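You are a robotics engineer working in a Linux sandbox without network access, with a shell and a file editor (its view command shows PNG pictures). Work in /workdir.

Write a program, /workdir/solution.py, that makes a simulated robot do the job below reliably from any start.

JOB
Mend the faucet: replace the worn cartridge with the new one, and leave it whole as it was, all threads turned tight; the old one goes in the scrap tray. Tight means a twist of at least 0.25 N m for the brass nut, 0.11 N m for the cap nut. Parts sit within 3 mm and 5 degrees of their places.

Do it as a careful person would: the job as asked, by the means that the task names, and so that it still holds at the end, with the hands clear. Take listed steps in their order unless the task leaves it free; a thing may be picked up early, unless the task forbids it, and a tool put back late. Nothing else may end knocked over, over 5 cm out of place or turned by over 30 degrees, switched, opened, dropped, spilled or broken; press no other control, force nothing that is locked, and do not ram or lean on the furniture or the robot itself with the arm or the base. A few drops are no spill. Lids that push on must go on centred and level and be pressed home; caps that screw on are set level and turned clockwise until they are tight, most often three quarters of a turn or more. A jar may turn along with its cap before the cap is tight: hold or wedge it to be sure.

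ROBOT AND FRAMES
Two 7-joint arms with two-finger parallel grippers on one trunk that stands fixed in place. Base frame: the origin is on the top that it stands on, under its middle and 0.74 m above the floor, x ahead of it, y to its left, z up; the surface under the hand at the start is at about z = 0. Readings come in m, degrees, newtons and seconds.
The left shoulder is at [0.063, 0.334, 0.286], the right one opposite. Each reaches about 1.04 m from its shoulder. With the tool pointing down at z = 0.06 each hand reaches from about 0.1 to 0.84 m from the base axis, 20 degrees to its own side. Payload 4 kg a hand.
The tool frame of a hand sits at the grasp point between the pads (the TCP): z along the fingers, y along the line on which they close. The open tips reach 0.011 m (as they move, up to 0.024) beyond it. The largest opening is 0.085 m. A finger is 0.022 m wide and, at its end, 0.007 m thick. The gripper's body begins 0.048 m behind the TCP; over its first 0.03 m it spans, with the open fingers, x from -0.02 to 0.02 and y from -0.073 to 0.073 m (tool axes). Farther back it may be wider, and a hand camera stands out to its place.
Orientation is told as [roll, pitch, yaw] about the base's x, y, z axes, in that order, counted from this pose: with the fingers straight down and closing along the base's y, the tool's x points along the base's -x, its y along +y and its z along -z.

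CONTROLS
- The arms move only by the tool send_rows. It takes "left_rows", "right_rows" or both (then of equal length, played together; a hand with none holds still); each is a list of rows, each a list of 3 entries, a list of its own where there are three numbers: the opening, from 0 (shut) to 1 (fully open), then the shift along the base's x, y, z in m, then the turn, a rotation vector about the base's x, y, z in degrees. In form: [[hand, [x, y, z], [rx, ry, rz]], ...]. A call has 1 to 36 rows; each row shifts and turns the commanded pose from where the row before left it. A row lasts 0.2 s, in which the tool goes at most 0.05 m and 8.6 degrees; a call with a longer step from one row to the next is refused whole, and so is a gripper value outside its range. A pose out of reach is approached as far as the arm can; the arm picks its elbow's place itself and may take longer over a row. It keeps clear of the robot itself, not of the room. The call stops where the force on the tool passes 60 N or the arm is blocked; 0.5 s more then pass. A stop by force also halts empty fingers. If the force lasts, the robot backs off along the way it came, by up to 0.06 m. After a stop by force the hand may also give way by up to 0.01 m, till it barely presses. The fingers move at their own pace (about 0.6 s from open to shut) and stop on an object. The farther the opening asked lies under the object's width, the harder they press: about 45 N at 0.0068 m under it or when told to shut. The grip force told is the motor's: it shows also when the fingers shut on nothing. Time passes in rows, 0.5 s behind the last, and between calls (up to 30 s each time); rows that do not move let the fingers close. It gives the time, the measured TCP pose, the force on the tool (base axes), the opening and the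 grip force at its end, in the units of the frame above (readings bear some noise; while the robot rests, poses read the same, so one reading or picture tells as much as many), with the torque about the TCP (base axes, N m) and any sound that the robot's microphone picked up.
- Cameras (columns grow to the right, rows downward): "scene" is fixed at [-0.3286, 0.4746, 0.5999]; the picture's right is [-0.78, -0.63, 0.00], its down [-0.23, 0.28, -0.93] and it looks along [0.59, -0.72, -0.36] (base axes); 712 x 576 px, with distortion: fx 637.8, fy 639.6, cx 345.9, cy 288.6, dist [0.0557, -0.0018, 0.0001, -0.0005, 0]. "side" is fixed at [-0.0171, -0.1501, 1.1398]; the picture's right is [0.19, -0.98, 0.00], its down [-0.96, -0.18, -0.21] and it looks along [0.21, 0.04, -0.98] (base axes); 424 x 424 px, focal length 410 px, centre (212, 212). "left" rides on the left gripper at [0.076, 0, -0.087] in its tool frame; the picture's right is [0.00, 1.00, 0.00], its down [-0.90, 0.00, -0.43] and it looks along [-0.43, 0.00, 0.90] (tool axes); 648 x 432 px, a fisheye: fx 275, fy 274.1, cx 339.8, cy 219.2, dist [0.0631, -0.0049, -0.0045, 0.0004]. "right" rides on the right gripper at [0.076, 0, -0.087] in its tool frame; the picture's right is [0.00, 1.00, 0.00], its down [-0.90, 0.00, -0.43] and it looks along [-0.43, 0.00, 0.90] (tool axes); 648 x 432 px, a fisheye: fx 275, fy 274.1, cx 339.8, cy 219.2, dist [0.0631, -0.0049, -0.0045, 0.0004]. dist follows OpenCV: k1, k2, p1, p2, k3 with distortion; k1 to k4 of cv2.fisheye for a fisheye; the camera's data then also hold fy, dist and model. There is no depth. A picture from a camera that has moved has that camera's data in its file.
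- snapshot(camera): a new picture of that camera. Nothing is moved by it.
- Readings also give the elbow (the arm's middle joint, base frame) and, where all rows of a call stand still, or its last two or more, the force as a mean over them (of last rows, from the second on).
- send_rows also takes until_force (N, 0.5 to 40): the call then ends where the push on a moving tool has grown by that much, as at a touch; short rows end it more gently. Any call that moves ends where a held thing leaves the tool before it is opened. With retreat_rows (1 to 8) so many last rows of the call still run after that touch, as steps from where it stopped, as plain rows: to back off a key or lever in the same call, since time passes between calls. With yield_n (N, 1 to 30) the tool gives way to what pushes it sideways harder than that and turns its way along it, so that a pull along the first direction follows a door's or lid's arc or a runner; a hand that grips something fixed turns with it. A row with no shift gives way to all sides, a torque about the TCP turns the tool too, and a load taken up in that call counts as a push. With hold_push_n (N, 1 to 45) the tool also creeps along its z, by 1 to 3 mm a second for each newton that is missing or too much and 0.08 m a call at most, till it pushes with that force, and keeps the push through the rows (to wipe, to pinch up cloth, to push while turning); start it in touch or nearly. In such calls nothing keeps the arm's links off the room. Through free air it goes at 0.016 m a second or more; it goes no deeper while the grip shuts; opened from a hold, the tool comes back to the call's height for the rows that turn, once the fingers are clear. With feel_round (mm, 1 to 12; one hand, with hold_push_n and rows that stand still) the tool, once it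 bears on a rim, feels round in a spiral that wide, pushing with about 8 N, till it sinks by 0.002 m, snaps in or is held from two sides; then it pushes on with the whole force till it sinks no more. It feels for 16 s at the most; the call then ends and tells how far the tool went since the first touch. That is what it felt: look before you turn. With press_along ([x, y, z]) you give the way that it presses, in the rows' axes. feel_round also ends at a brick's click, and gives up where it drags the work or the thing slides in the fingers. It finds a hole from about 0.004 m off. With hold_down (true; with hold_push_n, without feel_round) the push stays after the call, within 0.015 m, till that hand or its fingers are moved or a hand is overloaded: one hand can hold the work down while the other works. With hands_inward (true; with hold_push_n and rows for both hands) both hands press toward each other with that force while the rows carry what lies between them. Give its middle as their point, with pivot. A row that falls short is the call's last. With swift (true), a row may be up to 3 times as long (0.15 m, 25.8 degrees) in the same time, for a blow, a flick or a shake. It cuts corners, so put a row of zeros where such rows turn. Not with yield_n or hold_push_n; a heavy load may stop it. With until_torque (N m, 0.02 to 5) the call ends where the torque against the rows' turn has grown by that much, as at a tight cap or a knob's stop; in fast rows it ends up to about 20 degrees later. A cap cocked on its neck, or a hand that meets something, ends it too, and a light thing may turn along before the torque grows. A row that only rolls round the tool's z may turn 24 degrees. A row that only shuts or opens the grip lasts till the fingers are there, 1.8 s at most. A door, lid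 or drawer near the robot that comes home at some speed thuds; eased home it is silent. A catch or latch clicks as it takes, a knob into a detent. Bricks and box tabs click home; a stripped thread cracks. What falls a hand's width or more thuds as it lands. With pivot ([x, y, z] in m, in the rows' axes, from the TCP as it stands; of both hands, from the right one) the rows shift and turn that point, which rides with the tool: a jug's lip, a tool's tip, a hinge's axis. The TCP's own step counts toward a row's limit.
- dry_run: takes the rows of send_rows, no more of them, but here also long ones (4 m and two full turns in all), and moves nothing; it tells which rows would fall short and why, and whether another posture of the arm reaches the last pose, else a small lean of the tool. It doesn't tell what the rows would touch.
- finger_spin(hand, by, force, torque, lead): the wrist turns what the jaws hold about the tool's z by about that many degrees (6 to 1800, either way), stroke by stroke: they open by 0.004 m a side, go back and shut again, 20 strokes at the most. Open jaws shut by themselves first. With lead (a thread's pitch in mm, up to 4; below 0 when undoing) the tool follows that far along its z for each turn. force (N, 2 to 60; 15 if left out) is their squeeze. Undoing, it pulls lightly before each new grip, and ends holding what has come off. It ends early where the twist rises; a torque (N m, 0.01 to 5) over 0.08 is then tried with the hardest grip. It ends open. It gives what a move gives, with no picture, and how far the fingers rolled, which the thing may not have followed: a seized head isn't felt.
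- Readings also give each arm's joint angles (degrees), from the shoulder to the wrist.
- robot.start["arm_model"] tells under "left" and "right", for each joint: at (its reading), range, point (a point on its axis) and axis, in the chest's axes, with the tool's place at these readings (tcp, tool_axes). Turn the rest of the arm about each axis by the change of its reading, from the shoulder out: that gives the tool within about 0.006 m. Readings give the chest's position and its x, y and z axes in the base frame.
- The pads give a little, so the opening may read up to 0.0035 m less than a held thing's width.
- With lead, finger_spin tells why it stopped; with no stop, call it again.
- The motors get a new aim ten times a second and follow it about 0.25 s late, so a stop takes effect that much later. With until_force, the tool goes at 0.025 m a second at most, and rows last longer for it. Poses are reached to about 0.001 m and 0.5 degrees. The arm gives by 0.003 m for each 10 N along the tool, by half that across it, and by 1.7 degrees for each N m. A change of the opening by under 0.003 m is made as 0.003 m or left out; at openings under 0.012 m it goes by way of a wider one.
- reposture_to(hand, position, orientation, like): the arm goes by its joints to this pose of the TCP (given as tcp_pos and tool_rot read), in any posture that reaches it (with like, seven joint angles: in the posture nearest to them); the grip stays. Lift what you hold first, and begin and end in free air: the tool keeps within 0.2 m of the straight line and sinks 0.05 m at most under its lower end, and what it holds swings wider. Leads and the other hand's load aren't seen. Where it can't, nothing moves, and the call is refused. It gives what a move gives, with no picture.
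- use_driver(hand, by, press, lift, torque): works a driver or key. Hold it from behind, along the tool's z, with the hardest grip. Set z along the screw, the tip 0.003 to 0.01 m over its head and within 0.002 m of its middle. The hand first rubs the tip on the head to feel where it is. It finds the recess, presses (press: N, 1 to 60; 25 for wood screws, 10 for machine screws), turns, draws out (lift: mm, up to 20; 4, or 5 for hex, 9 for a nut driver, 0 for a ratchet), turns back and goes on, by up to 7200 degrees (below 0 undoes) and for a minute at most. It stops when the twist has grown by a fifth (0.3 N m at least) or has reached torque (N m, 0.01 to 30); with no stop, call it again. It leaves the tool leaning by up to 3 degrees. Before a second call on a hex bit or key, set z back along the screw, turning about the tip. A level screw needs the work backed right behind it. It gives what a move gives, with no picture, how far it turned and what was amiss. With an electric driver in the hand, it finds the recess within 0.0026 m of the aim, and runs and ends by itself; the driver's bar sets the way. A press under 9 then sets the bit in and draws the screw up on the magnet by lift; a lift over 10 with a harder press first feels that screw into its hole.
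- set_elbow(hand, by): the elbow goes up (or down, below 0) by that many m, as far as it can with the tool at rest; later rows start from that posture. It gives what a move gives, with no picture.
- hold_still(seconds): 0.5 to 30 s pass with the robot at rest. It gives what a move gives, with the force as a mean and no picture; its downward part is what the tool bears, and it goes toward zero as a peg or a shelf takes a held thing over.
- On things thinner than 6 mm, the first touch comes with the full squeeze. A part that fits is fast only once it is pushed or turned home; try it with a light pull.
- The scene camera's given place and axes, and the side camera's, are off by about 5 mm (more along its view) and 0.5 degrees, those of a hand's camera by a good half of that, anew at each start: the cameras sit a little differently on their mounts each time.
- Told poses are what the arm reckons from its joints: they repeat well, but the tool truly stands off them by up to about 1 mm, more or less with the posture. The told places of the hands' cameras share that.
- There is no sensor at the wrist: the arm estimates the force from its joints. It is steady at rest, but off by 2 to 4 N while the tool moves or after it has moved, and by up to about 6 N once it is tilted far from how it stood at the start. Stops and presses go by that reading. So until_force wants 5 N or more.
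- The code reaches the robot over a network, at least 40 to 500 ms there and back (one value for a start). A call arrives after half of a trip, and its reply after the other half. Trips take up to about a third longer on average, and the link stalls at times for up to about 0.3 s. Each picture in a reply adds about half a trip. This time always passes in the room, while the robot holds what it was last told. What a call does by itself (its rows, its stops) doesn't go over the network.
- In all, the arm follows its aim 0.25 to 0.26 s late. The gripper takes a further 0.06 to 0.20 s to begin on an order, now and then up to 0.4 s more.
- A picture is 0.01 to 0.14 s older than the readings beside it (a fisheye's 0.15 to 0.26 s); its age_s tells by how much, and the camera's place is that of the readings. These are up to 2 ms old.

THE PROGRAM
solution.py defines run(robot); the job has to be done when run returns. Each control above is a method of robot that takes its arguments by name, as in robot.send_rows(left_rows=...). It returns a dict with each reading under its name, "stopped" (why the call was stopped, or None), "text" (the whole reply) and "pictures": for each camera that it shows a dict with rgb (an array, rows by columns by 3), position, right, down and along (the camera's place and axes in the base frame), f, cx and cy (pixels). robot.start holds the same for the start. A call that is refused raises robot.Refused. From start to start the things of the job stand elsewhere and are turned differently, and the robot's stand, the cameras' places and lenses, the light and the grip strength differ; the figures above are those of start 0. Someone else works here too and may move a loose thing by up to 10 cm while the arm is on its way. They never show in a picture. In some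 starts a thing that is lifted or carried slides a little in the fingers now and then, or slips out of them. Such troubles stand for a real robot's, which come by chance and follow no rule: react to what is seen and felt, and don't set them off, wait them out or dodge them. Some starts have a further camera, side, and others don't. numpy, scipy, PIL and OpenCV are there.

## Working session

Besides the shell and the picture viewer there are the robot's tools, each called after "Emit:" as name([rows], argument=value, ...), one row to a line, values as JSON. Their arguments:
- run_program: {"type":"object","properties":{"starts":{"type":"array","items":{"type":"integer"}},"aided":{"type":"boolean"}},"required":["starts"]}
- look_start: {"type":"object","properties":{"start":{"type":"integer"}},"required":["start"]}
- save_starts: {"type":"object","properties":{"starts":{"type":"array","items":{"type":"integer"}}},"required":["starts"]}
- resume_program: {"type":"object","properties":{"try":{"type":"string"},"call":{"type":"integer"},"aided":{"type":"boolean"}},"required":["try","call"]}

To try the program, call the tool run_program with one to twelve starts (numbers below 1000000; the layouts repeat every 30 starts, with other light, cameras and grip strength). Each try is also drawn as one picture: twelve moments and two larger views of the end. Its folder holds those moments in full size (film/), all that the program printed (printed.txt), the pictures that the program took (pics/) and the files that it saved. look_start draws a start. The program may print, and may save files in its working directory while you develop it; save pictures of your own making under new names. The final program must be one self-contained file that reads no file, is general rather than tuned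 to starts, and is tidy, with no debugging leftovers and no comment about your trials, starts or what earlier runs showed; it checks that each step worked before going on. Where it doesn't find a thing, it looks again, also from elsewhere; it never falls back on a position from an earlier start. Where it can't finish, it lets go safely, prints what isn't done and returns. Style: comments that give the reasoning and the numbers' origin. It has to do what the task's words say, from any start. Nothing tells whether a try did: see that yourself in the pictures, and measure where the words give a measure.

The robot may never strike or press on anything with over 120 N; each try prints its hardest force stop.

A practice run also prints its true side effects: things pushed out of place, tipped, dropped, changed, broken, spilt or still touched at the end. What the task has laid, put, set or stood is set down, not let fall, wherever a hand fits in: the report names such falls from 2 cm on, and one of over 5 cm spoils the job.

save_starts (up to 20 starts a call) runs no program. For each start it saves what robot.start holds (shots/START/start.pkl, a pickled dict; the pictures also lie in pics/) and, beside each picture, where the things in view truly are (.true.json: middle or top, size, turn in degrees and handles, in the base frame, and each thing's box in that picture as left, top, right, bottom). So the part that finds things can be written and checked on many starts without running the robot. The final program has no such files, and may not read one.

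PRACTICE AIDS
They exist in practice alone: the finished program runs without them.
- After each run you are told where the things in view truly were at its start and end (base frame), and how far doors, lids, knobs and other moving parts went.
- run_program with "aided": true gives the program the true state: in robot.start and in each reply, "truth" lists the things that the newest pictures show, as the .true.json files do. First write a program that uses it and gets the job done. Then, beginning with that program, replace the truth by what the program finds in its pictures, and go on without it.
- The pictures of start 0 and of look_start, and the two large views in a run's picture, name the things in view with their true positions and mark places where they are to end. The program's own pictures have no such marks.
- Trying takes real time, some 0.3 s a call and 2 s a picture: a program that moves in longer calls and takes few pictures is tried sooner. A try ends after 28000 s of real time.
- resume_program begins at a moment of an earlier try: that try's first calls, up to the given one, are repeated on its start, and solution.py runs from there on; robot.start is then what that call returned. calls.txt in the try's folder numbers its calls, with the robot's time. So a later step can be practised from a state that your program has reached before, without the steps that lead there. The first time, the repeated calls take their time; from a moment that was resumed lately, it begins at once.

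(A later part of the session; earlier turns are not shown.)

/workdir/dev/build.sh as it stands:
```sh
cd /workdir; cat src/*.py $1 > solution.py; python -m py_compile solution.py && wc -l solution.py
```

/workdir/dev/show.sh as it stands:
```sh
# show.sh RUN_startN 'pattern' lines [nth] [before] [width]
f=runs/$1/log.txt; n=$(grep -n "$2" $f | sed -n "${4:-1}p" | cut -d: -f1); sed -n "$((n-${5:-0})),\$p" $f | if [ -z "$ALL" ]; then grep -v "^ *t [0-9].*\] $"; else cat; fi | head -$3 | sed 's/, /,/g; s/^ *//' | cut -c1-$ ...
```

```bash
cd /workdir && ALL=1 sh dev/show.sh 031_start3 'DROP worn' 190 1 0 170 | tail -82 | grep -v "^SHOT\|^missed" | sed 's/ e \[[^]]*\]//; s/ Tz [^ ]*//; s/ j \[[^]]*\]//' | awk '/^t /{split($3,a,","); z=a[3]+0; if (z>125) next} {print}' | head -44; sh dev/build.sh; python dev/unused.py; awk 'length>120' solution.py; sed -n '/^TRAVEL/,/def take_off/p' solution.py | sed -n '1,20p;125,330p'
```

```text
t 555.9 [342.3,215.1,80.0] [-0.1,-6.0,-90.1] F [1.5,-0.7,-1.7] op 0.0549 g 0.0 
t 557.6 [342.0,215.1,120.5] [-0.1,-6.0,-90.1] F [1.4,-0.9,-1.1] op 0.0549 g 0.0 
EXAMINE worn cartridge
find_loose worn cartridge [343.2,230.5,17.2] yaw 89.4 tilt 90.0 share 0.62 TRUE [0.342,0.181] yaw 0.0 tilt 90 z [-0.007,0.041] views 2 lies 2 pts 1521 (1.2s)
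TURN_OVER worn cartridge
plan_turn worn cartridge cost 0.039 tilts 30 -50 end [403.8,-610.0,3.0] yaw -165.0 tilt 10.0 (0.1s)
t 585.3 [343.0,200.4,80.5] [0.1,30.0,-90.4] F [0.4,-0.8,1.6] op 0.0549 g 0.1 
CLOSE_ON worn cartridge
t 588.5 [343.0,201.0,30.5] [0.1,30.0,-90.4] F [-0.3,-1.1,1.6] op 0.0549 g 0.1 
t 590.1 [343.0,200.9,30.3] [0.1,30.0,-90.4] F [-0.1,-1.2,1.8] op 0.0343 g 37.9 
t 608.7 [396.3,-612.1,73.7] [-0.2,-49.9,15.1] F [1.7,-1.6,-0.4] op 0.0343 g 38.0 
t 612.0 [396.4,-611.8,34.8] [-0.3,-49.9,15.1] F [2.8,-1.6,-0.3] op 0.0343 g 37.7 
t 613.4 [396.3,-611.8,34.6] [-0.3,-49.9,15.1] F [2.7,-1.6,0.2] op 0.0543 g 0.2 
t 615.8 [359.5,-621.5,66.8] [-0.3,-49.9,15.1] F [2.7,0.3,-2.0] op 0.0543 g 0.0 
t 617.5 [358.9,-621.9,120.1] [-0.3,-49.9,15.2] F [2.5,-0.7,-1.7] op 0.0543 g 0.0 
EXAMINE worn cartridge
find_loose worn cartridge [402.6,-609.8,0.0] yaw -0.0 tilt 0.0 share 0.71 TRUE [0.402,-0.61] yaw 139.0 tilt 0 z [0.0,0.1] views 2 lies 2 pts 1521 (0.4s)
plan worn cartridge tilt 0 roll 39 (0.3s)
find_loose worn cartridge [402.7,-609.4,0.0] yaw 0.0 tilt 0.0 share 0.74 TRUE [0.402,-0.61] yaw 139.0 tilt 0 z [0.0,0.1] views 1 lies 1 pts 4178 (0.4s)
plan worn cartridge tilt 0 roll 39 (0.3s)
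find_loose worn cartridge [402.9,-609.9,0.0] yaw 0.0 tilt 0.0 share 0.76 TRUE [0.402,-0.61] yaw 139.0 tilt 0 z [0.0,0.1] views 1 lies 1 pts 289 (0.2s)
CLOSE_ON worn cartridge
t 650.4 [403.1,-609.7,71.9] [-0.1,0.0,-179.9] F [1.1,-0.2,2.5] op 0.0452 g 0.1 
t 652.1 [403.2,-609.8,72.1] [-0.1,0.0,-179.9] F [0.9,-0.4,2.8] op 0.0247 g 37.7 
CARRY
find_in_hand worn cartridge d [-0.6,0.0,0.3] [-0.0,0.0,-0.0] share 0.72 [402.0,-296.0,172.9] yaw -135.1 tilt 0.2 TRUE [0.402,-0.297] yaw -176.0 tilt 0 z [0.173,0.273] (0.
find_tray [402.0,-300.0,0.0] yaw 96.0 tilt 0.0 [[0.402,-0.301,0.016],-86.0] (0.6s)
PUT_DOWN
t 662.0 [402.7,-295.2,115.2] [-0.1,0.1,-135.2] F [1.1,-0.9,0.4] op 0.0247 g 38.1 
t 665.6 [402.6,-295.8,75.9] [-0.1,0.1,-135.1] F [0.2,-1.4,1.2] op 0.0247 g 38.1 r13: TOUCH
t 667.3 [402.8,-295.8,75.8] [-0.1,0.1,-135.2] F [0.6,-1.4,0.7] op 0.0455 g 0.0 
find_loose worn cartridge [402.6,-296.3,4.0] yaw -0.0 tilt 0.0 share 0.78 TRUE [0.402,-0.296] yaw -176.0 tilt 0 z [0.004,0.104] views 1 lies 1 pts 289 (0.2s)
find_tray [402.0,-300.0,0.0] yaw 96.0 tilt 0.0 [[0.402,-0.301,0.016],-86.0] (0.4s)
FIT new cartridge
TAKE new cartridge
plan new cartridge tilt 24 roll 30 (0.2s)
find_loose new cartridge [165.6,-374.6,0.0] yaw -0.0 tilt 0.0 share 0.80 TRUE [0.166,-0.375] yaw 156.0 tilt 0 z [0.0,0.1] views 1 lies 1 pts 5041 (0.3s)
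plan new cartridge tilt 24 roll 36 (0.2s)
find_loose new cartridge [165.9,-374.6,0.0] yaw 0.0 tilt 0.0 share 0.84 TRUE [0.166,-0.375] yaw 156.0 tilt 0 z [0.0,0.1] views 1 lies 1 pts 361 (0.2s)
1872 solution.py
unused run 1858
local bright_blue green
TRAVEL = 0.245  # at this height of the TCP, fingers and load pass over the faucet, ...
OVERHEAD = 0.36  # ... at this one over the leaflet too
LOOKOUT = 0.33  # empty fingers pass over everything
STROKE = 286.0  # the wrist's roll, with 30 degrees to spare at each end

CLEAR = 0.55  # chance edges never fit so well
FAINT = 0.38  # a part of the bench's own shade may fit no better; this will do where nothing else is likely

# A thing that was examined and did not clearly have a part's outline, with the best fit on it.
Doubt = namedtuple("Doubt", "point newness place score")


def all_round(pose):
    return [spun(pose, yaw, pose[:3, 3]) for yaw in range(0, 360, 15)]


def alike(part, pose):
    """The poses at which a part looks the same."""
    return all_round(pose) if part.is_round(pose) else [pose]

        self.bench.tray, self.bench.places[NEW] = tray, blue
        self.bench.note(*views)

    def measure_faucet(self, views):
        """The faucet's exact frame, or None; the views that this takes are added to the list."""
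        guess, _ = find_faucet(views)
        views.append(self.look_from(self.arm.rolled(at_height(guess, LOOKOUT)[:3, 3], 60)))
        faucet, score = find_faucet(views)
        if score < 0.08 or level_distance(faucet, guess) > 0.03:
            return None
        for z, roll in ((0.235, 135), (0.235, 45), (0.235, -45), (0.235, -135), (LOOKOUT, -120)):
            views.append(self.look_from(self.arm.rolled(at_height(faucet, z)[:3, 3], roll)))
        return calibrate(views[-6:], faucet)

    def spots_round(self, view, part, point, within):
        """The points within that distance of a point where a part could rest, three pixels apart."""
        point = point * [1, 1, 0]
        points = point + grid((within, within), 3 * view.pixel_at(point)).reshape(-1, 3)
        return self.bench.supports(part, points)

    def sight(self, part, place, within):
        """Looks from here for a part that lies as it did at a place, within that distance; its pose or None."""
        view = self.eye.look()
        points = self.spots_round(view, part, placed(place, part.waist), within)
        pose, score = find_loose([view], part, part.lies_like(place), points)
        return pose if score > 0.5 or score > FAINT and level_distance(pose, place) < 0.005 else None

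    def examine(self, part, lies, point, within):
        """Looks closely from two sides at what is near a point; the part's likeliest pose there, and its score."""
        blocks, views = self.bench.blocks(part), []
        heights = np.linspace(point[2] + max(part.height, part.width) + 0.03, LOOKOUT, 5)
        aside = frame([-0.03, 0, 0])  # toward the camera, the view is clear of the fingers
        self.arm.gap = WIDEST
        for rolls in ((-120, -90, -60, -30), (30, 60, 90, 120)):
            pose = min((self.lookout_over(point, roll, z) @ aside for roll in rolls for z in heights),
                       key=lambda pose: self.cost(pose, blocks, WIDEST) + 0.1 * pose[2, 3])
            self.travel(pose)
            views.append(self.look_from(pose))
        return find_loose(views, part, lies, self.spots_round(views[0], part, point, within))

    def seen_on_faucet(self, part):
        """Where on the faucet a part is, or None."""
        self.travel(self.grasp_at(part, self.bench.home(part)))
        pose, score = find_on_faucet(self.eye.look(), part, self.bench.faucet)
        return pose if score > CLEAR else None  # the rings of what lies under it score up to 0.5

    def likeliest(self, view, before, part, refuted):
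        """Where a view from afar most likely shows a part, or None, and how solidly new the thing there is.

        Against an earlier view from the same pose, it is what is new, however
        it lies. Without one, only its upright outline is distinct enough.
        """
        if before:
            newness, point = self.bench.newest(view, before, part, refuted)
            return point if newness > 0.3 else None, newness  # shadows and moved edges have less
        points = self.spots_round(view, part, view.tool[:3, 3], 0.36)
        points = points[self.bench.unexplained(view, points + 0.015 * UP, part, refuted)]
        guess, score = find_loose([view], part, [UPRIGHT], points)
        return placed(guess, part.waist) if score > CLEAR else None, 0.0

    def pick_out(self, view, before, part, doubts):
        """Examines the two likeliest things in a view; the part's pose if it clearly is one of them, else None."""
        for _ in range(2):
            point, newness = self.likeliest(view, before, part, [doubt.point for doubt in doubts])
            if point is None:
                break
            place, score = self.examine(part, part.distinct_lies, point, 0.05)
            if score > CLEAR:
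                return place
            doubts.append(Doubt(point, newness, place, score))
        return None

    def search(self, part, last):
        """Looks for a part that is not where it should be, first near where it last was, then all over the bench."""
        bench = self.bench
        doubts = {each: [] for each in bench.places}
        self.arm.set_gap(WIDEST)
        fell_near_faucet = level_distance(last, bench.faucet) < 0.05
        place = self.seen_on_faucet(part) if fell_near_faucet else None
        if place is not None:
            return place
        again = sorted(self.first_views, key=lambda view: level_distance(view.tool, last) - view.shows(last[:3, 3]))
        others = [self.lookout_over(last[:3, 3], roll, LOOKOUT) for roll in (0, 90)] + sum(self.lookouts()[1:], [])
        for lookout, before in [(view.tool, view) for view in again] + [(pose, None) for pose in others]:
            self.travel(lookout)
            view = self.look_from(lookout)
            # A falling part can knock another away and come to lie in its place, so the others are tracked first.
            for each in [other for other in bench.missed(view) if other is not part] + [part]:
                place = self.pick_out(view, before, each, doubts[each])
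                if place is not None:
                    bench.places[each] = place
            if place is not None:
                return place
        return self.best_guess(part, doubts[part], fell_near_faucet)

    def best_guess(self, part, doubts, fell_near_faucet):
        """Where a part is that was nowhere seen clearly: it is faint, leans on something or is on the faucet."""
        doubt = max(doubts, key=lambda doubt: doubt.newness + doubt.score, default=None)
        # A part has a newness of 0.6 to 1 and fits by 0.3 or more, however it leans.
        if doubt and doubt.newness + doubt.score > (1.1 if fell_near_faucet else 0.9):
            if doubt.score > FAINT:
                return doubt.place
            self.bench.places[part] = shifted(part.resting(ON_SIDE), self.bench.grounded(doubt.point))
            raise Cramped("it seems to lean on something")
        if fell_near_faucet:  # chrome on chrome is hard to see; the grip will tell
            return shifted(self.bench.home(part), part.rest * UP)
        raise Gone("it is nowhere to be seen")

    def lookout_over(self, point, roll, z):
        """A pose above a point, or as near to that as the upright hand can go at any roll and clear of the mast."""
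        offset = (point - self.arm.shoulder) * [1, 1, 0]
        x, y, _ = self.arm.shoulder + unit(offset) * np.clip(np.linalg.norm(offset), 0.24, 0.58)
        return self.arm.rolled([max(x, 0.18), y, z], roll)

    # ----- Taking hold -----

    def grasp_at(self, part, place, roll=0.0):
        """The upright pose for a part on the faucet; the camera stands over the lever's handle."""
        if part is LEVER:
            return place @ part.grasp(180)
        return self.arm.rolled(placed(place, part.grasp(0)[:3, 3]), roll)

    def plan(self, part, places, targets):
        """The tool's pose, and the part's in its frame, for the easiest way from one of the places to a target.

        If no one grasp serves at both ends, it is the easiest at the places.
        """
        # The camera sees most of a lever from over its handle. Tilts up to 32 degrees keep the hand over the bench.
        yaws = {180: 0, 0: 0.002, 150: 0.004, 210: 0.004, 30: 0.006, -30: 0.006} if part is LEVER else {0: 0}
        best = (2.0, None, None)
        for tilt in sorted(range(-32, 33, 8), key=abs):
            for yaw, extra in yaws.items():
                held = np.linalg.inv(part.grasp(yaw, tilt))
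                cost, grasp = self.easiest(part, places, held)
                if grasp is not None and cost + extra < best[0]:
                    cost += extra + self.easiest(part, targets, held)[0]
                    best = min(best, (cost, grasp, held), key=first)
        if best[1] is None:
            raise Cramped("the hand can't get at it")
        return best[1:]

    def close_on(self, part, grasp, held, width=None):
        """Comes down round the part from just above it and grips it."""
        if not self.arm.lower(grasp, within=0.004, force=10, step=0.005):
            raise Lost("the fingers came down on something")
        self.arm.grip(width or part.width)
        self.part, self.held = part, held

    def hover(self, part, place, grasp):
        """The grasp's pose, raised till the fingertips clear the part."""
        top = max(z + radius for _, _, z, radius in carried(place, part.balls))
        return at_height(grasp, top + 0.01 + tip_reach(0))

    def take(self, part, targets):
        """Takes a part from wherever it is, upright and in a grasp that suits the targets."""
        arm, bench = self.arm, self.bench
        for _ in range(12):
            place = bench.places[part]
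            if bench.on_faucet(place):
                return self.take_off(part, targets)
            if place[2, 2] < 0.5:
                self.turn_over(part)
                continue
            grasp, held = self.plan(part, alike(part, place), targets)
            arm.gap = min(part.width + 0.02, WIDEST)
            self.travel(grasp)
            seen = self.sight(part, place, 0.12)  # someone may have moved it by 0.1 m
            bench.places[part] = self.search(part, place) if seen is None else seen
            if seen is None or level_distance(seen, place) > 0.02:
                continue
            bench.note(self.eye.view)
            grasp, held = self.plan(part, alike(part, seen), targets)
            self.travel(grasp)
            arm.move(self.hover(part, seen, grasp), step=0.03)
            near = self.sight(part, seen, 0.02)
            bench.places[part] = self.search(part, seen) if near is None else near
            if near is None or level_distance(near, seen) > 0.008:
                continue  # it was moved meanwhile
            grasp = near @ np.linalg.inv(seen) @ grasp
            arm.move(self.hover(part, near, grasp))
            return self.close_on(part, grasp, held)
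        raise Gone("it does not stay upright where it was seen")

    def plan_turn(self, part, place, look_ahead=True):
        """For a fallen part: the cost of standing it up, the tool's pose to grip it and the one to let it go in.

        Near the bench the hand tilts by some 65 degrees either way, and not in
        every direction. So a part is let go leaning, to tip upright by itself;
        where that can't be done at once, it is first laid the way that suits,
        or at least in the open.
        """
        # A tilted hand needs its length of room, and the wrist bends farther the farther out it is.
        spots = [self.bench.free_spot(part, self.arm.shoulder, out, out + 0.1, room=0.25) for out in (0.42, 0.52, 0.62)]
        across, width = part.grip_across(place)
        waist, grips = placed(place, part.waist), []
        room = min(placed(part.resting(place[:3, :3]), part.waist)[2] - 0.002, 0.012)
        for yaw in bearing(across) + np.array([-90, 90]):
            for tilt in range(-54, 67, 12):
                held = np.linalg.inv(pinching(waist, room, width, yaw, tilt)) @ place
                cost, grasp = self.easiest(part, alike(part, place), held)
                if cost < Bench.RISK and headroom(grasp, width + 0.02) > 0.002:
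                    grips.append((cost, grasp, held))

        def laid(turn):
            return [pose for spot in spots for pose in all_round(spot @ part.resting(turn))]
```

```bash
cd /workdir && sh dev/build.sh && cp solution.py bak/solution_032.py && cp -r src bak/src_032 && grep -c "debug\|pickle\|truth\|open(" solution.py
```

```text
1872 solution.py
0
```

Emit:
run_program(starts=[124,125,126,127,128,129,130,131,132,133,134,135])

```text
start 124: the program ran to its end; ended at 686 s after 297 calls; force stops 0; side effects: none; picture: runs/032_start124/film.png
truly, at the start (base frame, m): new cartridge middle [0.225, -0.363, 0.05], turned 159.0 degrees; trim dome middle [0.175, -0.2, 0.145], turned -90.0 degrees; faucet lever middle [0.175, -0.162, 0.176], turned -90.0 degrees; cap nut middle [0.175, -0.2, 0.197], turned -90.0 degrees; scrap top [0.341, -0.416, 0.004], turned -116.0 degrees; leaflet middle [0.44, -0.025, 0.133], turned -105.0 degrees; supply hose carton middle [0.55, -0.47, 0.038], turned -85.0 degrees; scrap tray middle [0.341, -0.416, 0.016], turned -116.0 degrees
truly, at the end (base frame, m): new cartridge middle [0.175, -0.2, 0.148], turned -141.0 degrees; trim dome middle [0.175, -0.2, 0.145], turned -90.0 degrees; faucet lever middle [0.176, -0.163, 0.176], turned -91.0 degrees; cap nut middle [0.175, -0.2, 0.197], turned -26.0 degrees; worn cartridge middle [0.343, -0.412, 0.054], turned -150.0 degrees; scrap top [0.341, -0.416, 0.004], turned -116.0 degrees; leaflet middle [0.44, -0.025, 0.133], turned -105.0 degrees; scrap tray middle [0.341, -0.416, 0.016], turned -116.0 degrees
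The faucet is mended.

start 125: the program ran to its end; ended at 646 s after 276 calls; force stops 0; side effects: none; picture: runs/032_start125/film.png
truly, at the start (base frame, m): new cartridge middle [0.283, -0.001, 0.05], turned 162.0 degrees; trim dome middle [0.325, 0.1, 0.145], turned -90.0 degrees; faucet lever middle [0.325, 0.138, 0.176], turned -90.0 degrees; cap nut middle [0.325, 0.1, 0.197], turned -90.0 degrees; scrap top [0.326, -0.153, 0.004], turned -79.0 degrees; scrap tray middle [0.326, -0.153, 0.016], turned -79.0 degrees; leaflet middle [0.628, 0.248, 0.133], turned -85.0 degrees
truly, at the end (base frame, m): new cartridge middle [0.325, 0.1, 0.148], turned 157.0 degrees; trim dome middle [0.325, 0.1, 0.145], turned -92.0 degrees; faucet lever middle [0.325, 0.138, 0.176], turned -90.0 degrees; cap nut middle [0.325, 0.1, 0.197], turned -14.0 degrees; worn cartridge middle [0.325, -0.148, 0.054], turned -107.0 degrees; scrap top [0.326, -0.153, 0.004], turned -79.0 degrees; scrap tray middle [0.326, -0.153, 0.016], turned -79.0 degrees; leaflet middle [0.628, 0.248, 0.133], turned -85.0 degrees
The faucet is mended.

start 126: the program ran to its end; ended at 790 s after 372 calls; force stops 0; side effects: none; picture: runs/032_start126/film.png
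truly, at the start (base frame, m): new cartridge middle [0.139, -0.232, 0.05], turned -20.0 degrees; trim dome middle [0.225, -0.1, 0.145], turned -90.0 degrees; faucet lever middle [0.225, -0.062, 0.176], turned -90.0 degrees; cap nut middle [0.225, -0.1, 0.197], turned -90.0 degrees; scrap top [0.251, -0.292, 0.004], turned -109.0 degrees
truly, at the end (base frame, m): new cartridge middle [0.225, -0.1, 0.148], turned -15.0 degrees; trim dome middle [0.225, -0.1, 0.145], turned -152.0 degrees; faucet lever middle [0.225, -0.062, 0.176], turned -90.0 degrees; cap nut middle [0.225, -0.1, 0.197], turned -29.0 degrees; worn cartridge middle [0.254, -0.288, 0.054], turned -137.0 degrees; scrap top [0.251, -0.292, 0.004], turned -109.0 degrees; scrap tray middle [0.251, -0.292, 0.016], turned -109.0 degrees
dome: something is in its way
dome: something is in its way
brass nut: it slipped out of the fingers
The faucet is mended.

start 127: the program ran to its end; ended at 642 s after 279 calls; force stops 0; side effects: none; picture: runs/032_start127/film.png
truly, at the start (base frame, m): new cartridge middle [0.217, -0.103, 0.05], turned 168.0 degrees; trim dome middle [0.325, -0.1, 0.145], turned -90.0 degrees; faucet lever middle [0.325, -0.062, 0.176], turned -90.0 degrees; cap nut middle [0.325, -0.1, 0.197], turned -90.0 degrees; scrap top [0.319, -0.324, 0.004], turned -156.0 degrees; leaflet middle [0.62, 0.212, 0.133], turned -90.0 degrees; scrap tray middle [0.319, -0.324, 0.016], turned -156.0 degrees
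truly, at the end (base frame, m): new cartridge middle [0.325, -0.1, 0.148], turned 152.0 degrees; trim dome middle [0.325, -0.1, 0.145], turned -89.0 degrees; faucet lever middle [0.326, -0.063, 0.176], turned -92.0 degrees; cap nut middle [0.325, -0.1, 0.197], turned -27.0 degrees; worn cartridge middle [0.319, -0.32, 0.054], turned -126.0 degrees; scrap top [0.319, -0.324, 0.004], turned -156.0 degrees; scrap tray middle [0.319, -0.324, 0.016], turned -156.0 degrees
The faucet is mended.

start 128: the program ran to its end; ended at 692 s after 282 calls; force stops 0; side effects: none; picture: runs/032_start128/film.png
truly, at the start (base frame, m): new cartridge middle [0.404, -0.218, 0.05], turned 168.0 degrees; trim dome middle [0.275, -0.25, 0.145], turned -90.0 degrees; faucet lever middle [0.275, -0.212, 0.176], turned -90.0 degrees; cap nut middle [0.275, -0.25, 0.197], turned -90.0 degrees; scrap top [0.296, -0.548, 0.004], turned -65.0 degrees; leaflet middle [0.546, 0.057, 0.133], turned -92.0 degrees
truly, at the end (base frame, m): new cartridge middle [0.275, -0.25, 0.148], turned 167.0 degrees; trim dome middle [0.275, -0.25, 0.145], turned -90.0 degrees; faucet lever middle [0.276, -0.213, 0.176], turned -91.0 degrees; cap nut middle [0.275, -0.25, 0.197], turned -29.0 degrees; worn cartridge middle [0.295, -0.54, 0.054], turned -156.0 degrees; scrap top [0.296, -0.548, 0.004], turned -65.0 degrees; scrap tray middle [0.296, -0.548, 0.016], turned -65.0 degrees
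The faucet is mended.

start 129: the program ran to its end; ended at 745 s after 293 calls; force stops 0; side effects: none; picture: runs/032_start129/film.png
truly, at the start (base frame, m): new cartridge middle [0.261, -0.366, 0.05], turned 79.0 degrees; trim dome middle [0.275, -0.25, 0.145], turned -90.0 degrees; faucet lever middle [0.275, -0.212, 0.176], turned -90.0 degrees; cap nut middle [0.275, -0.25, 0.197], turned -90.0 degrees; scrap top [0.316, -0.524, 0.004], turned -87.0 degrees; leaflet middle [0.544, -0.034, 0.133], turned -86.0 degrees; scrap tray middle [0.316, -0.524, 0.016], turned -87.0 degrees
truly, at the end (base frame, m): new cartridge middle [0.275, -0.25, 0.148], turned 109.0 degrees; trim dome middle [0.275, -0.25, 0.145], turned -95.0 degrees; faucet lever middle [0.274, -0.213, 0.176], turned -89.0 degrees; cap nut middle [0.275, -0.25, 0.197], turned -30.0 degrees; worn cartridge middle [0.318, -0.528, 0.054], turned -91.0 degrees; scrap top [0.316, -0.524, 0.004], turned -87.0 degrees; leaflet middle [0.544, -0.034, 0.133], turned -86.0 degrees; scrap tray middle [0.316, -0.524, 0.016], turned -87.0 degrees
brass nut: it slipped out of the fingers
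The faucet is mended.

start 130: the program ran to its end; ended at 621 s after 276 calls; force stops 0; side effects: none; picture: runs/032_start130/film.png
truly, at the start (base frame, m): new cartridge middle [0.052, -0.16, 0.05], turned 26.0 degrees; trim dome middle [0.225, -0.2, 0.145], turned -90.0 degrees; faucet lever middle [0.225, -0.162, 0.176], turned -90.0 degrees; cap nut middle [0.225, -0.2, 0.197], turned -90.0 degrees; scrap top [0.265, -0.392, 0.004], turned -36.0 degrees; scrap tray middle [0.265, -0.392, 0.016], turned -36.0 degrees; leaflet middle [0.472, 0.064, 0.133], turned -72.0 degrees; supply hose carton middle [0.6, -0.47, 0.038], turned -85.0 degrees
truly, at the end (base frame, m): new cartridge middle [0.225, -0.2, 0.148], turned -34.0 degrees; trim dome middle [0.225, -0.2, 0.145], turned -89.0 degrees; faucet lever middle [0.226, -0.163, 0.176], turned -91.0 degrees; cap nut middle [0.225, -0.2, 0.197], turned -24.0 degrees; worn cartridge middle [0.266, -0.388, 0.054], turned -156.0 degrees; scrap top [0.265, -0.392, 0.004], turned -36.0 degrees; scrap tray middle [0.265, -0.392, 0.016], turned -36.0 degrees; leaflet middle [0.472, 0.064, 0.133], turned -72.0 degrees
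The faucet is mended.

start 131: the program ran to its end; ended at 672 s after 274 calls; force stops 0; side effects: none; picture: runs/032_start131/film.png
truly, at the start (base frame, m): new cartridge middle [0.413, -0.01, 0.05], turned -175.0 degrees; trim dome middle [0.325, 0.0, 0.145], turned -90.0 degrees; faucet lever middle [0.325, 0.038, 0.176], turned -90.0 degrees; cap nut middle [0.325, 0.0, 0.197], turned -90.0 degrees; scrap top [0.211, -0.197, 0.004], turned -108.0 degrees; leaflet middle [0.631, 0.176, 0.133], turned -90.0 degrees; scrap tray middle [0.211, -0.197, 0.016], turned -108.0 degrees
truly, at the end (base frame, m): new cartridge middle [0.325, 0.0, 0.148], turned -161.0 degrees; trim dome middle [0.325, 0.0, 0.145], turned -91.0 degrees; faucet lever middle [0.325, 0.038, 0.176], turned -90.0 degrees; cap nut middle [0.325, 0.0, 0.197], turned -30.0 degrees; worn cartridge middle [0.214, -0.192, 0.054], turned -108.0 degrees; scrap top [0.211, -0.197, 0.004], turned -108.0 degrees; scrap tray middle [0.211, -0.197, 0.016], turned -108.0 degrees; leaflet middle [0.631, 0.176, 0.133], turned -90.0 degrees
The faucet is mended.

start 132: the program ran to its end; ended at 682 s after 276 calls; force stops 0; side effects: none; picture: runs/032_start132/film.png
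truly, at the start (base frame, m): new cartridge middle [0.207, 0.079, 0.05], turned -161.0 degrees; trim dome middle [0.325, 0.1, 0.145], turned -90.0 degrees; faucet lever middle [0.325, 0.138, 0.176], turned -90.0 degrees; cap nut middle [0.325, 0.1, 0.197], turned -90.0 degrees; scrap top [0.267, -0.193, 0.004], turned -96.0 degrees; scrap tray middle [0.267, -0.193, 0.016], turned -96.0 degrees
truly, at the end (base frame, m): new cartridge middle [0.325, 0.1, 0.148], turned -176.0 degrees; trim dome middle [0.325, 0.1, 0.145], turned -90.0 degrees; faucet lever middle [0.326, 0.137, 0.176], turned -91.0 degrees; cap nut middle [0.325, 0.1, 0.197], turned -26.0 degrees; worn cartridge middle [0.27, -0.188, 0.054], turned -111.0 degrees; scrap top [0.267, -0.193, 0.004], turned -96.0 degrees; scrap tray middle [0.267, -0.193, 0.016], turned -96.0 degrees
The faucet is mended.

start 133: the program ran to its end; ended at 635 s after 280 calls; force stops 0; side effects: none; picture: runs/032_start133/film.png
truly, at the start (base frame, m): new cartridge middle [0.21, -0.087, 0.05], turned 109.0 degrees; trim dome middle [0.275, 0.05, 0.145], turned -90.0 degrees; faucet lever middle [0.275, 0.088, 0.176], turned -90.0 degrees; cap nut middle [0.275, 0.05, 0.197], turned -90.0 degrees; scrap top [0.439, -0.119, 0.004], turned -70.0 degrees; leaflet middle [0.592, 0.222, 0.133], turned -104.0 degrees; scrap tray middle [0.439, -0.119, 0.016], turned -70.0 degrees
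truly, at the end (base frame, m): new cartridge middle [0.275, 0.05, 0.148], turned 109.0 degrees; trim dome middle [0.275, 0.05, 0.145], turned -105.0 degrees; faucet lever middle [0.275, 0.087, 0.176], turned -90.0 degrees; cap nut middle [0.275, 0.05, 0.197], turned -26.0 degrees; worn cartridge middle [0.435, -0.115, 0.054], turned -117.0 degrees; scrap top [0.439, -0.119, 0.004], turned -70.0 degrees; scrap tray middle [0.439, -0.119, 0.016], turned -70.0 degrees; leaflet middle [0.592, 0.222, 0.133], turned -104.0 degrees
The faucet is mended.

start 134: the program ran to its end; ended at 621 s after 275 calls; force stops 0; side effects: none; picture: runs/032_start134/film.png
truly, at the start (base frame, m): new cartridge middle [0.367, -0.211, 0.05], turned -103.0 degrees; trim dome middle [0.225, -0.2, 0.145], turned -90.0 degrees; faucet lever middle [0.225, -0.162, 0.176], turned -90.0 degrees; cap nut middle [0.225, -0.2, 0.197], turned -90.0 degrees; scrap top [0.407, -0.397, 0.004], turned -77.0 degrees; scrap tray middle [0.407, -0.397, 0.016], turned -77.0 degrees; leaflet middle [0.504, 0.181, 0.133], turned -104.0 degrees; supply hose carton middle [0.6, -0.47, 0.038], turned -85.0 degrees
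truly, at the end (base frame, m): new cartridge middle [0.225, -0.2, 0.148], turned -88.0 degrees; trim dome middle [0.225, -0.2, 0.145], turned -89.0 degrees; faucet lever middle [0.226, -0.163, 0.176], turned -92.0 degrees; cap nut middle [0.225, -0.2, 0.197], turned -27.0 degrees; worn cartridge middle [0.406, -0.388, 0.054], turned -137.0 degrees; scrap top [0.407, -0.397, 0.004], turned -77.0 degrees; scrap tray middle [0.407, -0.397, 0.016], turned -77.0 degrees
The faucet is mended.

start 135: the program ran to its end; ended at 645 s after 278 calls; force stops 0; side effects: none; picture: runs/032_start135/film.png
truly, at the start (base frame, m): new cartridge middle [0.122, 0.047, 0.05], turned -25.0 degrees; trim dome middle [0.275, 0.15, 0.145], turned -90.0 degrees; faucet lever middle [0.275, 0.188, 0.176], turned -90.0 degrees; cap nut middle [0.275, 0.15, 0.197], turned -90.0 degrees; scrap top [0.333, -0.143, 0.004], turned -100.0 degrees; leaflet middle [0.547, 0.374, 0.133], turned -111.0 degrees; scrap tray middle [0.333, -0.143, 0.016], turned -100.0 degrees; supply hose carton middle [0.65, -0.12, 0.038], turned -85.0 degrees
truly, at the end (base frame, m): new cartridge middle [0.275, 0.15, 0.148], turned -41.0 degrees; trim dome middle [0.275, 0.15, 0.145], turned -119.0 degrees; faucet lever middle [0.275, 0.187, 0.176], turned -91.0 degrees; cap nut middle [0.275, 0.15, 0.197], turned -29.0 degrees; worn cartridge middle [0.333, -0.136, 0.054], turned -117.0 degrees; scrap top [0.333, -0.143, 0.004], turned -100.0 degrees; leaflet middle [0.547, 0.374, 0.133], turned -111.0 degrees; scrap tray middle [0.333, -0.143, 0.016], turned -100.0 degrees
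The faucet is mended.
```

```bash
cd /workdir; ls runs/032_start126 runs/032_start126/pics | head -60 | tr '\n' ' '; echo; cat runs/032_start126/printed.txt; head -5 runs/032_start126/calls.txt | cut -c1-250; grep -n "until_force" runs/032_start126/calls.txt | cut -c1-260 | sed -n 1,30p
```

```text
runs/032_start126: calls.txt film film.png pics printed.txt solution.py  runs/032_start126/pics: 000_left.json 000_left.png 000_right.json 000_right.png 000_scene.json 000_scene.png 000_side.json 000_side.png 006_right.json 006_right.png 008_right.json 008_right.png 011_right.json 011_right.png 014_right.json 014_right.png 017_right.json 017_right.png 019_right.json 019_right.png 022_right.json 022_right.png 024_right.json 024_right.png 026_right.json 026_right.png 057_right.json 057_right.png 063_right.json 063_right.png 075_right.json 075_right.png 080_right.json 080_right.png 091_right.json 091_right.png 102_right.json 102_right.png 109_right.json 109_right.png 114_right.json 114_right.png 145_right.json 145_right.png 150_right.json 150_right.png 154_right.json 154_right.png 159_right.json 159_right.png 165_right.json 
dome: something is in its way
dome: something is in its way
brass nut: it slipped out of the fingers
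The faucet is mended.
1 7.4 s reposture_to
2 16.2 s reposture_to
3 17.7 s send_rows
4 17.8 s snapshot
5 20.3 s send_rows
```

View /workdir/runs/032_start126/film.png

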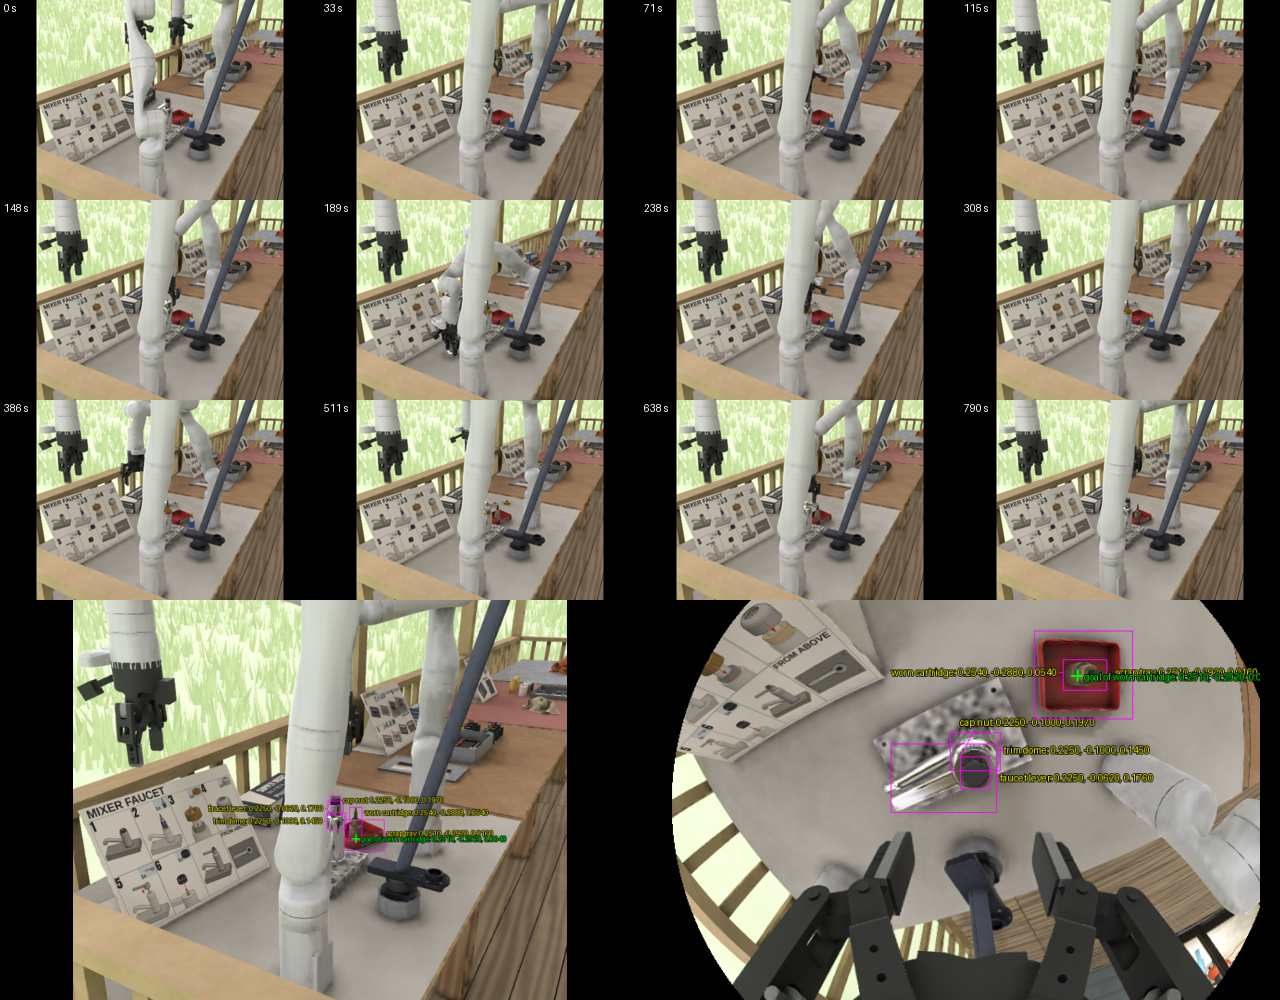

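```bash
cd /workdir && cmp solution.py bak/solution_032.py && echo same && wc -l solution.py && ls runs/032_start126 && cat runs/032_start126/printed.txt && ls runs/032_start126/pics | grep png | tr '\n' ' '
```

```text
same
1872 solution.py
calls.txt
film
film.png
pics
printed.txt
solution.py
dome: something is in its way
dome: something is in its way
brass nut: it slipped out of the fingers
The faucet is mended.
000_left.png 000_right.png 000_scene.png 000_side.png 006_right.png 008_right.png 011_right.png 014_right.png 017_right.png 019_right.png 022_right.png 024_right.png 026_right.png 057_right.png 063_right.png 075_right.png 080_right.png 091_right.png 102_right.png 109_right.png 114_right.png 145_right.png 150_right.png 154_right.png 159_right.png 165_right.png 171_right.png 176_right.png 180_right.png 184_right.png 189_right.png 192_right.png 195_right.png 198_right.png 201_right.png 205_right.png 208_right.png 211_right.png 215_right.png 227_right.png 232_right.png 242_right.png 243_right.png 248_right.png 250_right.png 252_right.png 257_right.png 264_right.png 274_right.png 277_right.png 284_right.png 319_right.png 321_right.png 327_right.png 343_right.png 345_right.png 351_right.png 358_right.png 366_right.png 371_right.png 373_right.png 379_right.png 
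```

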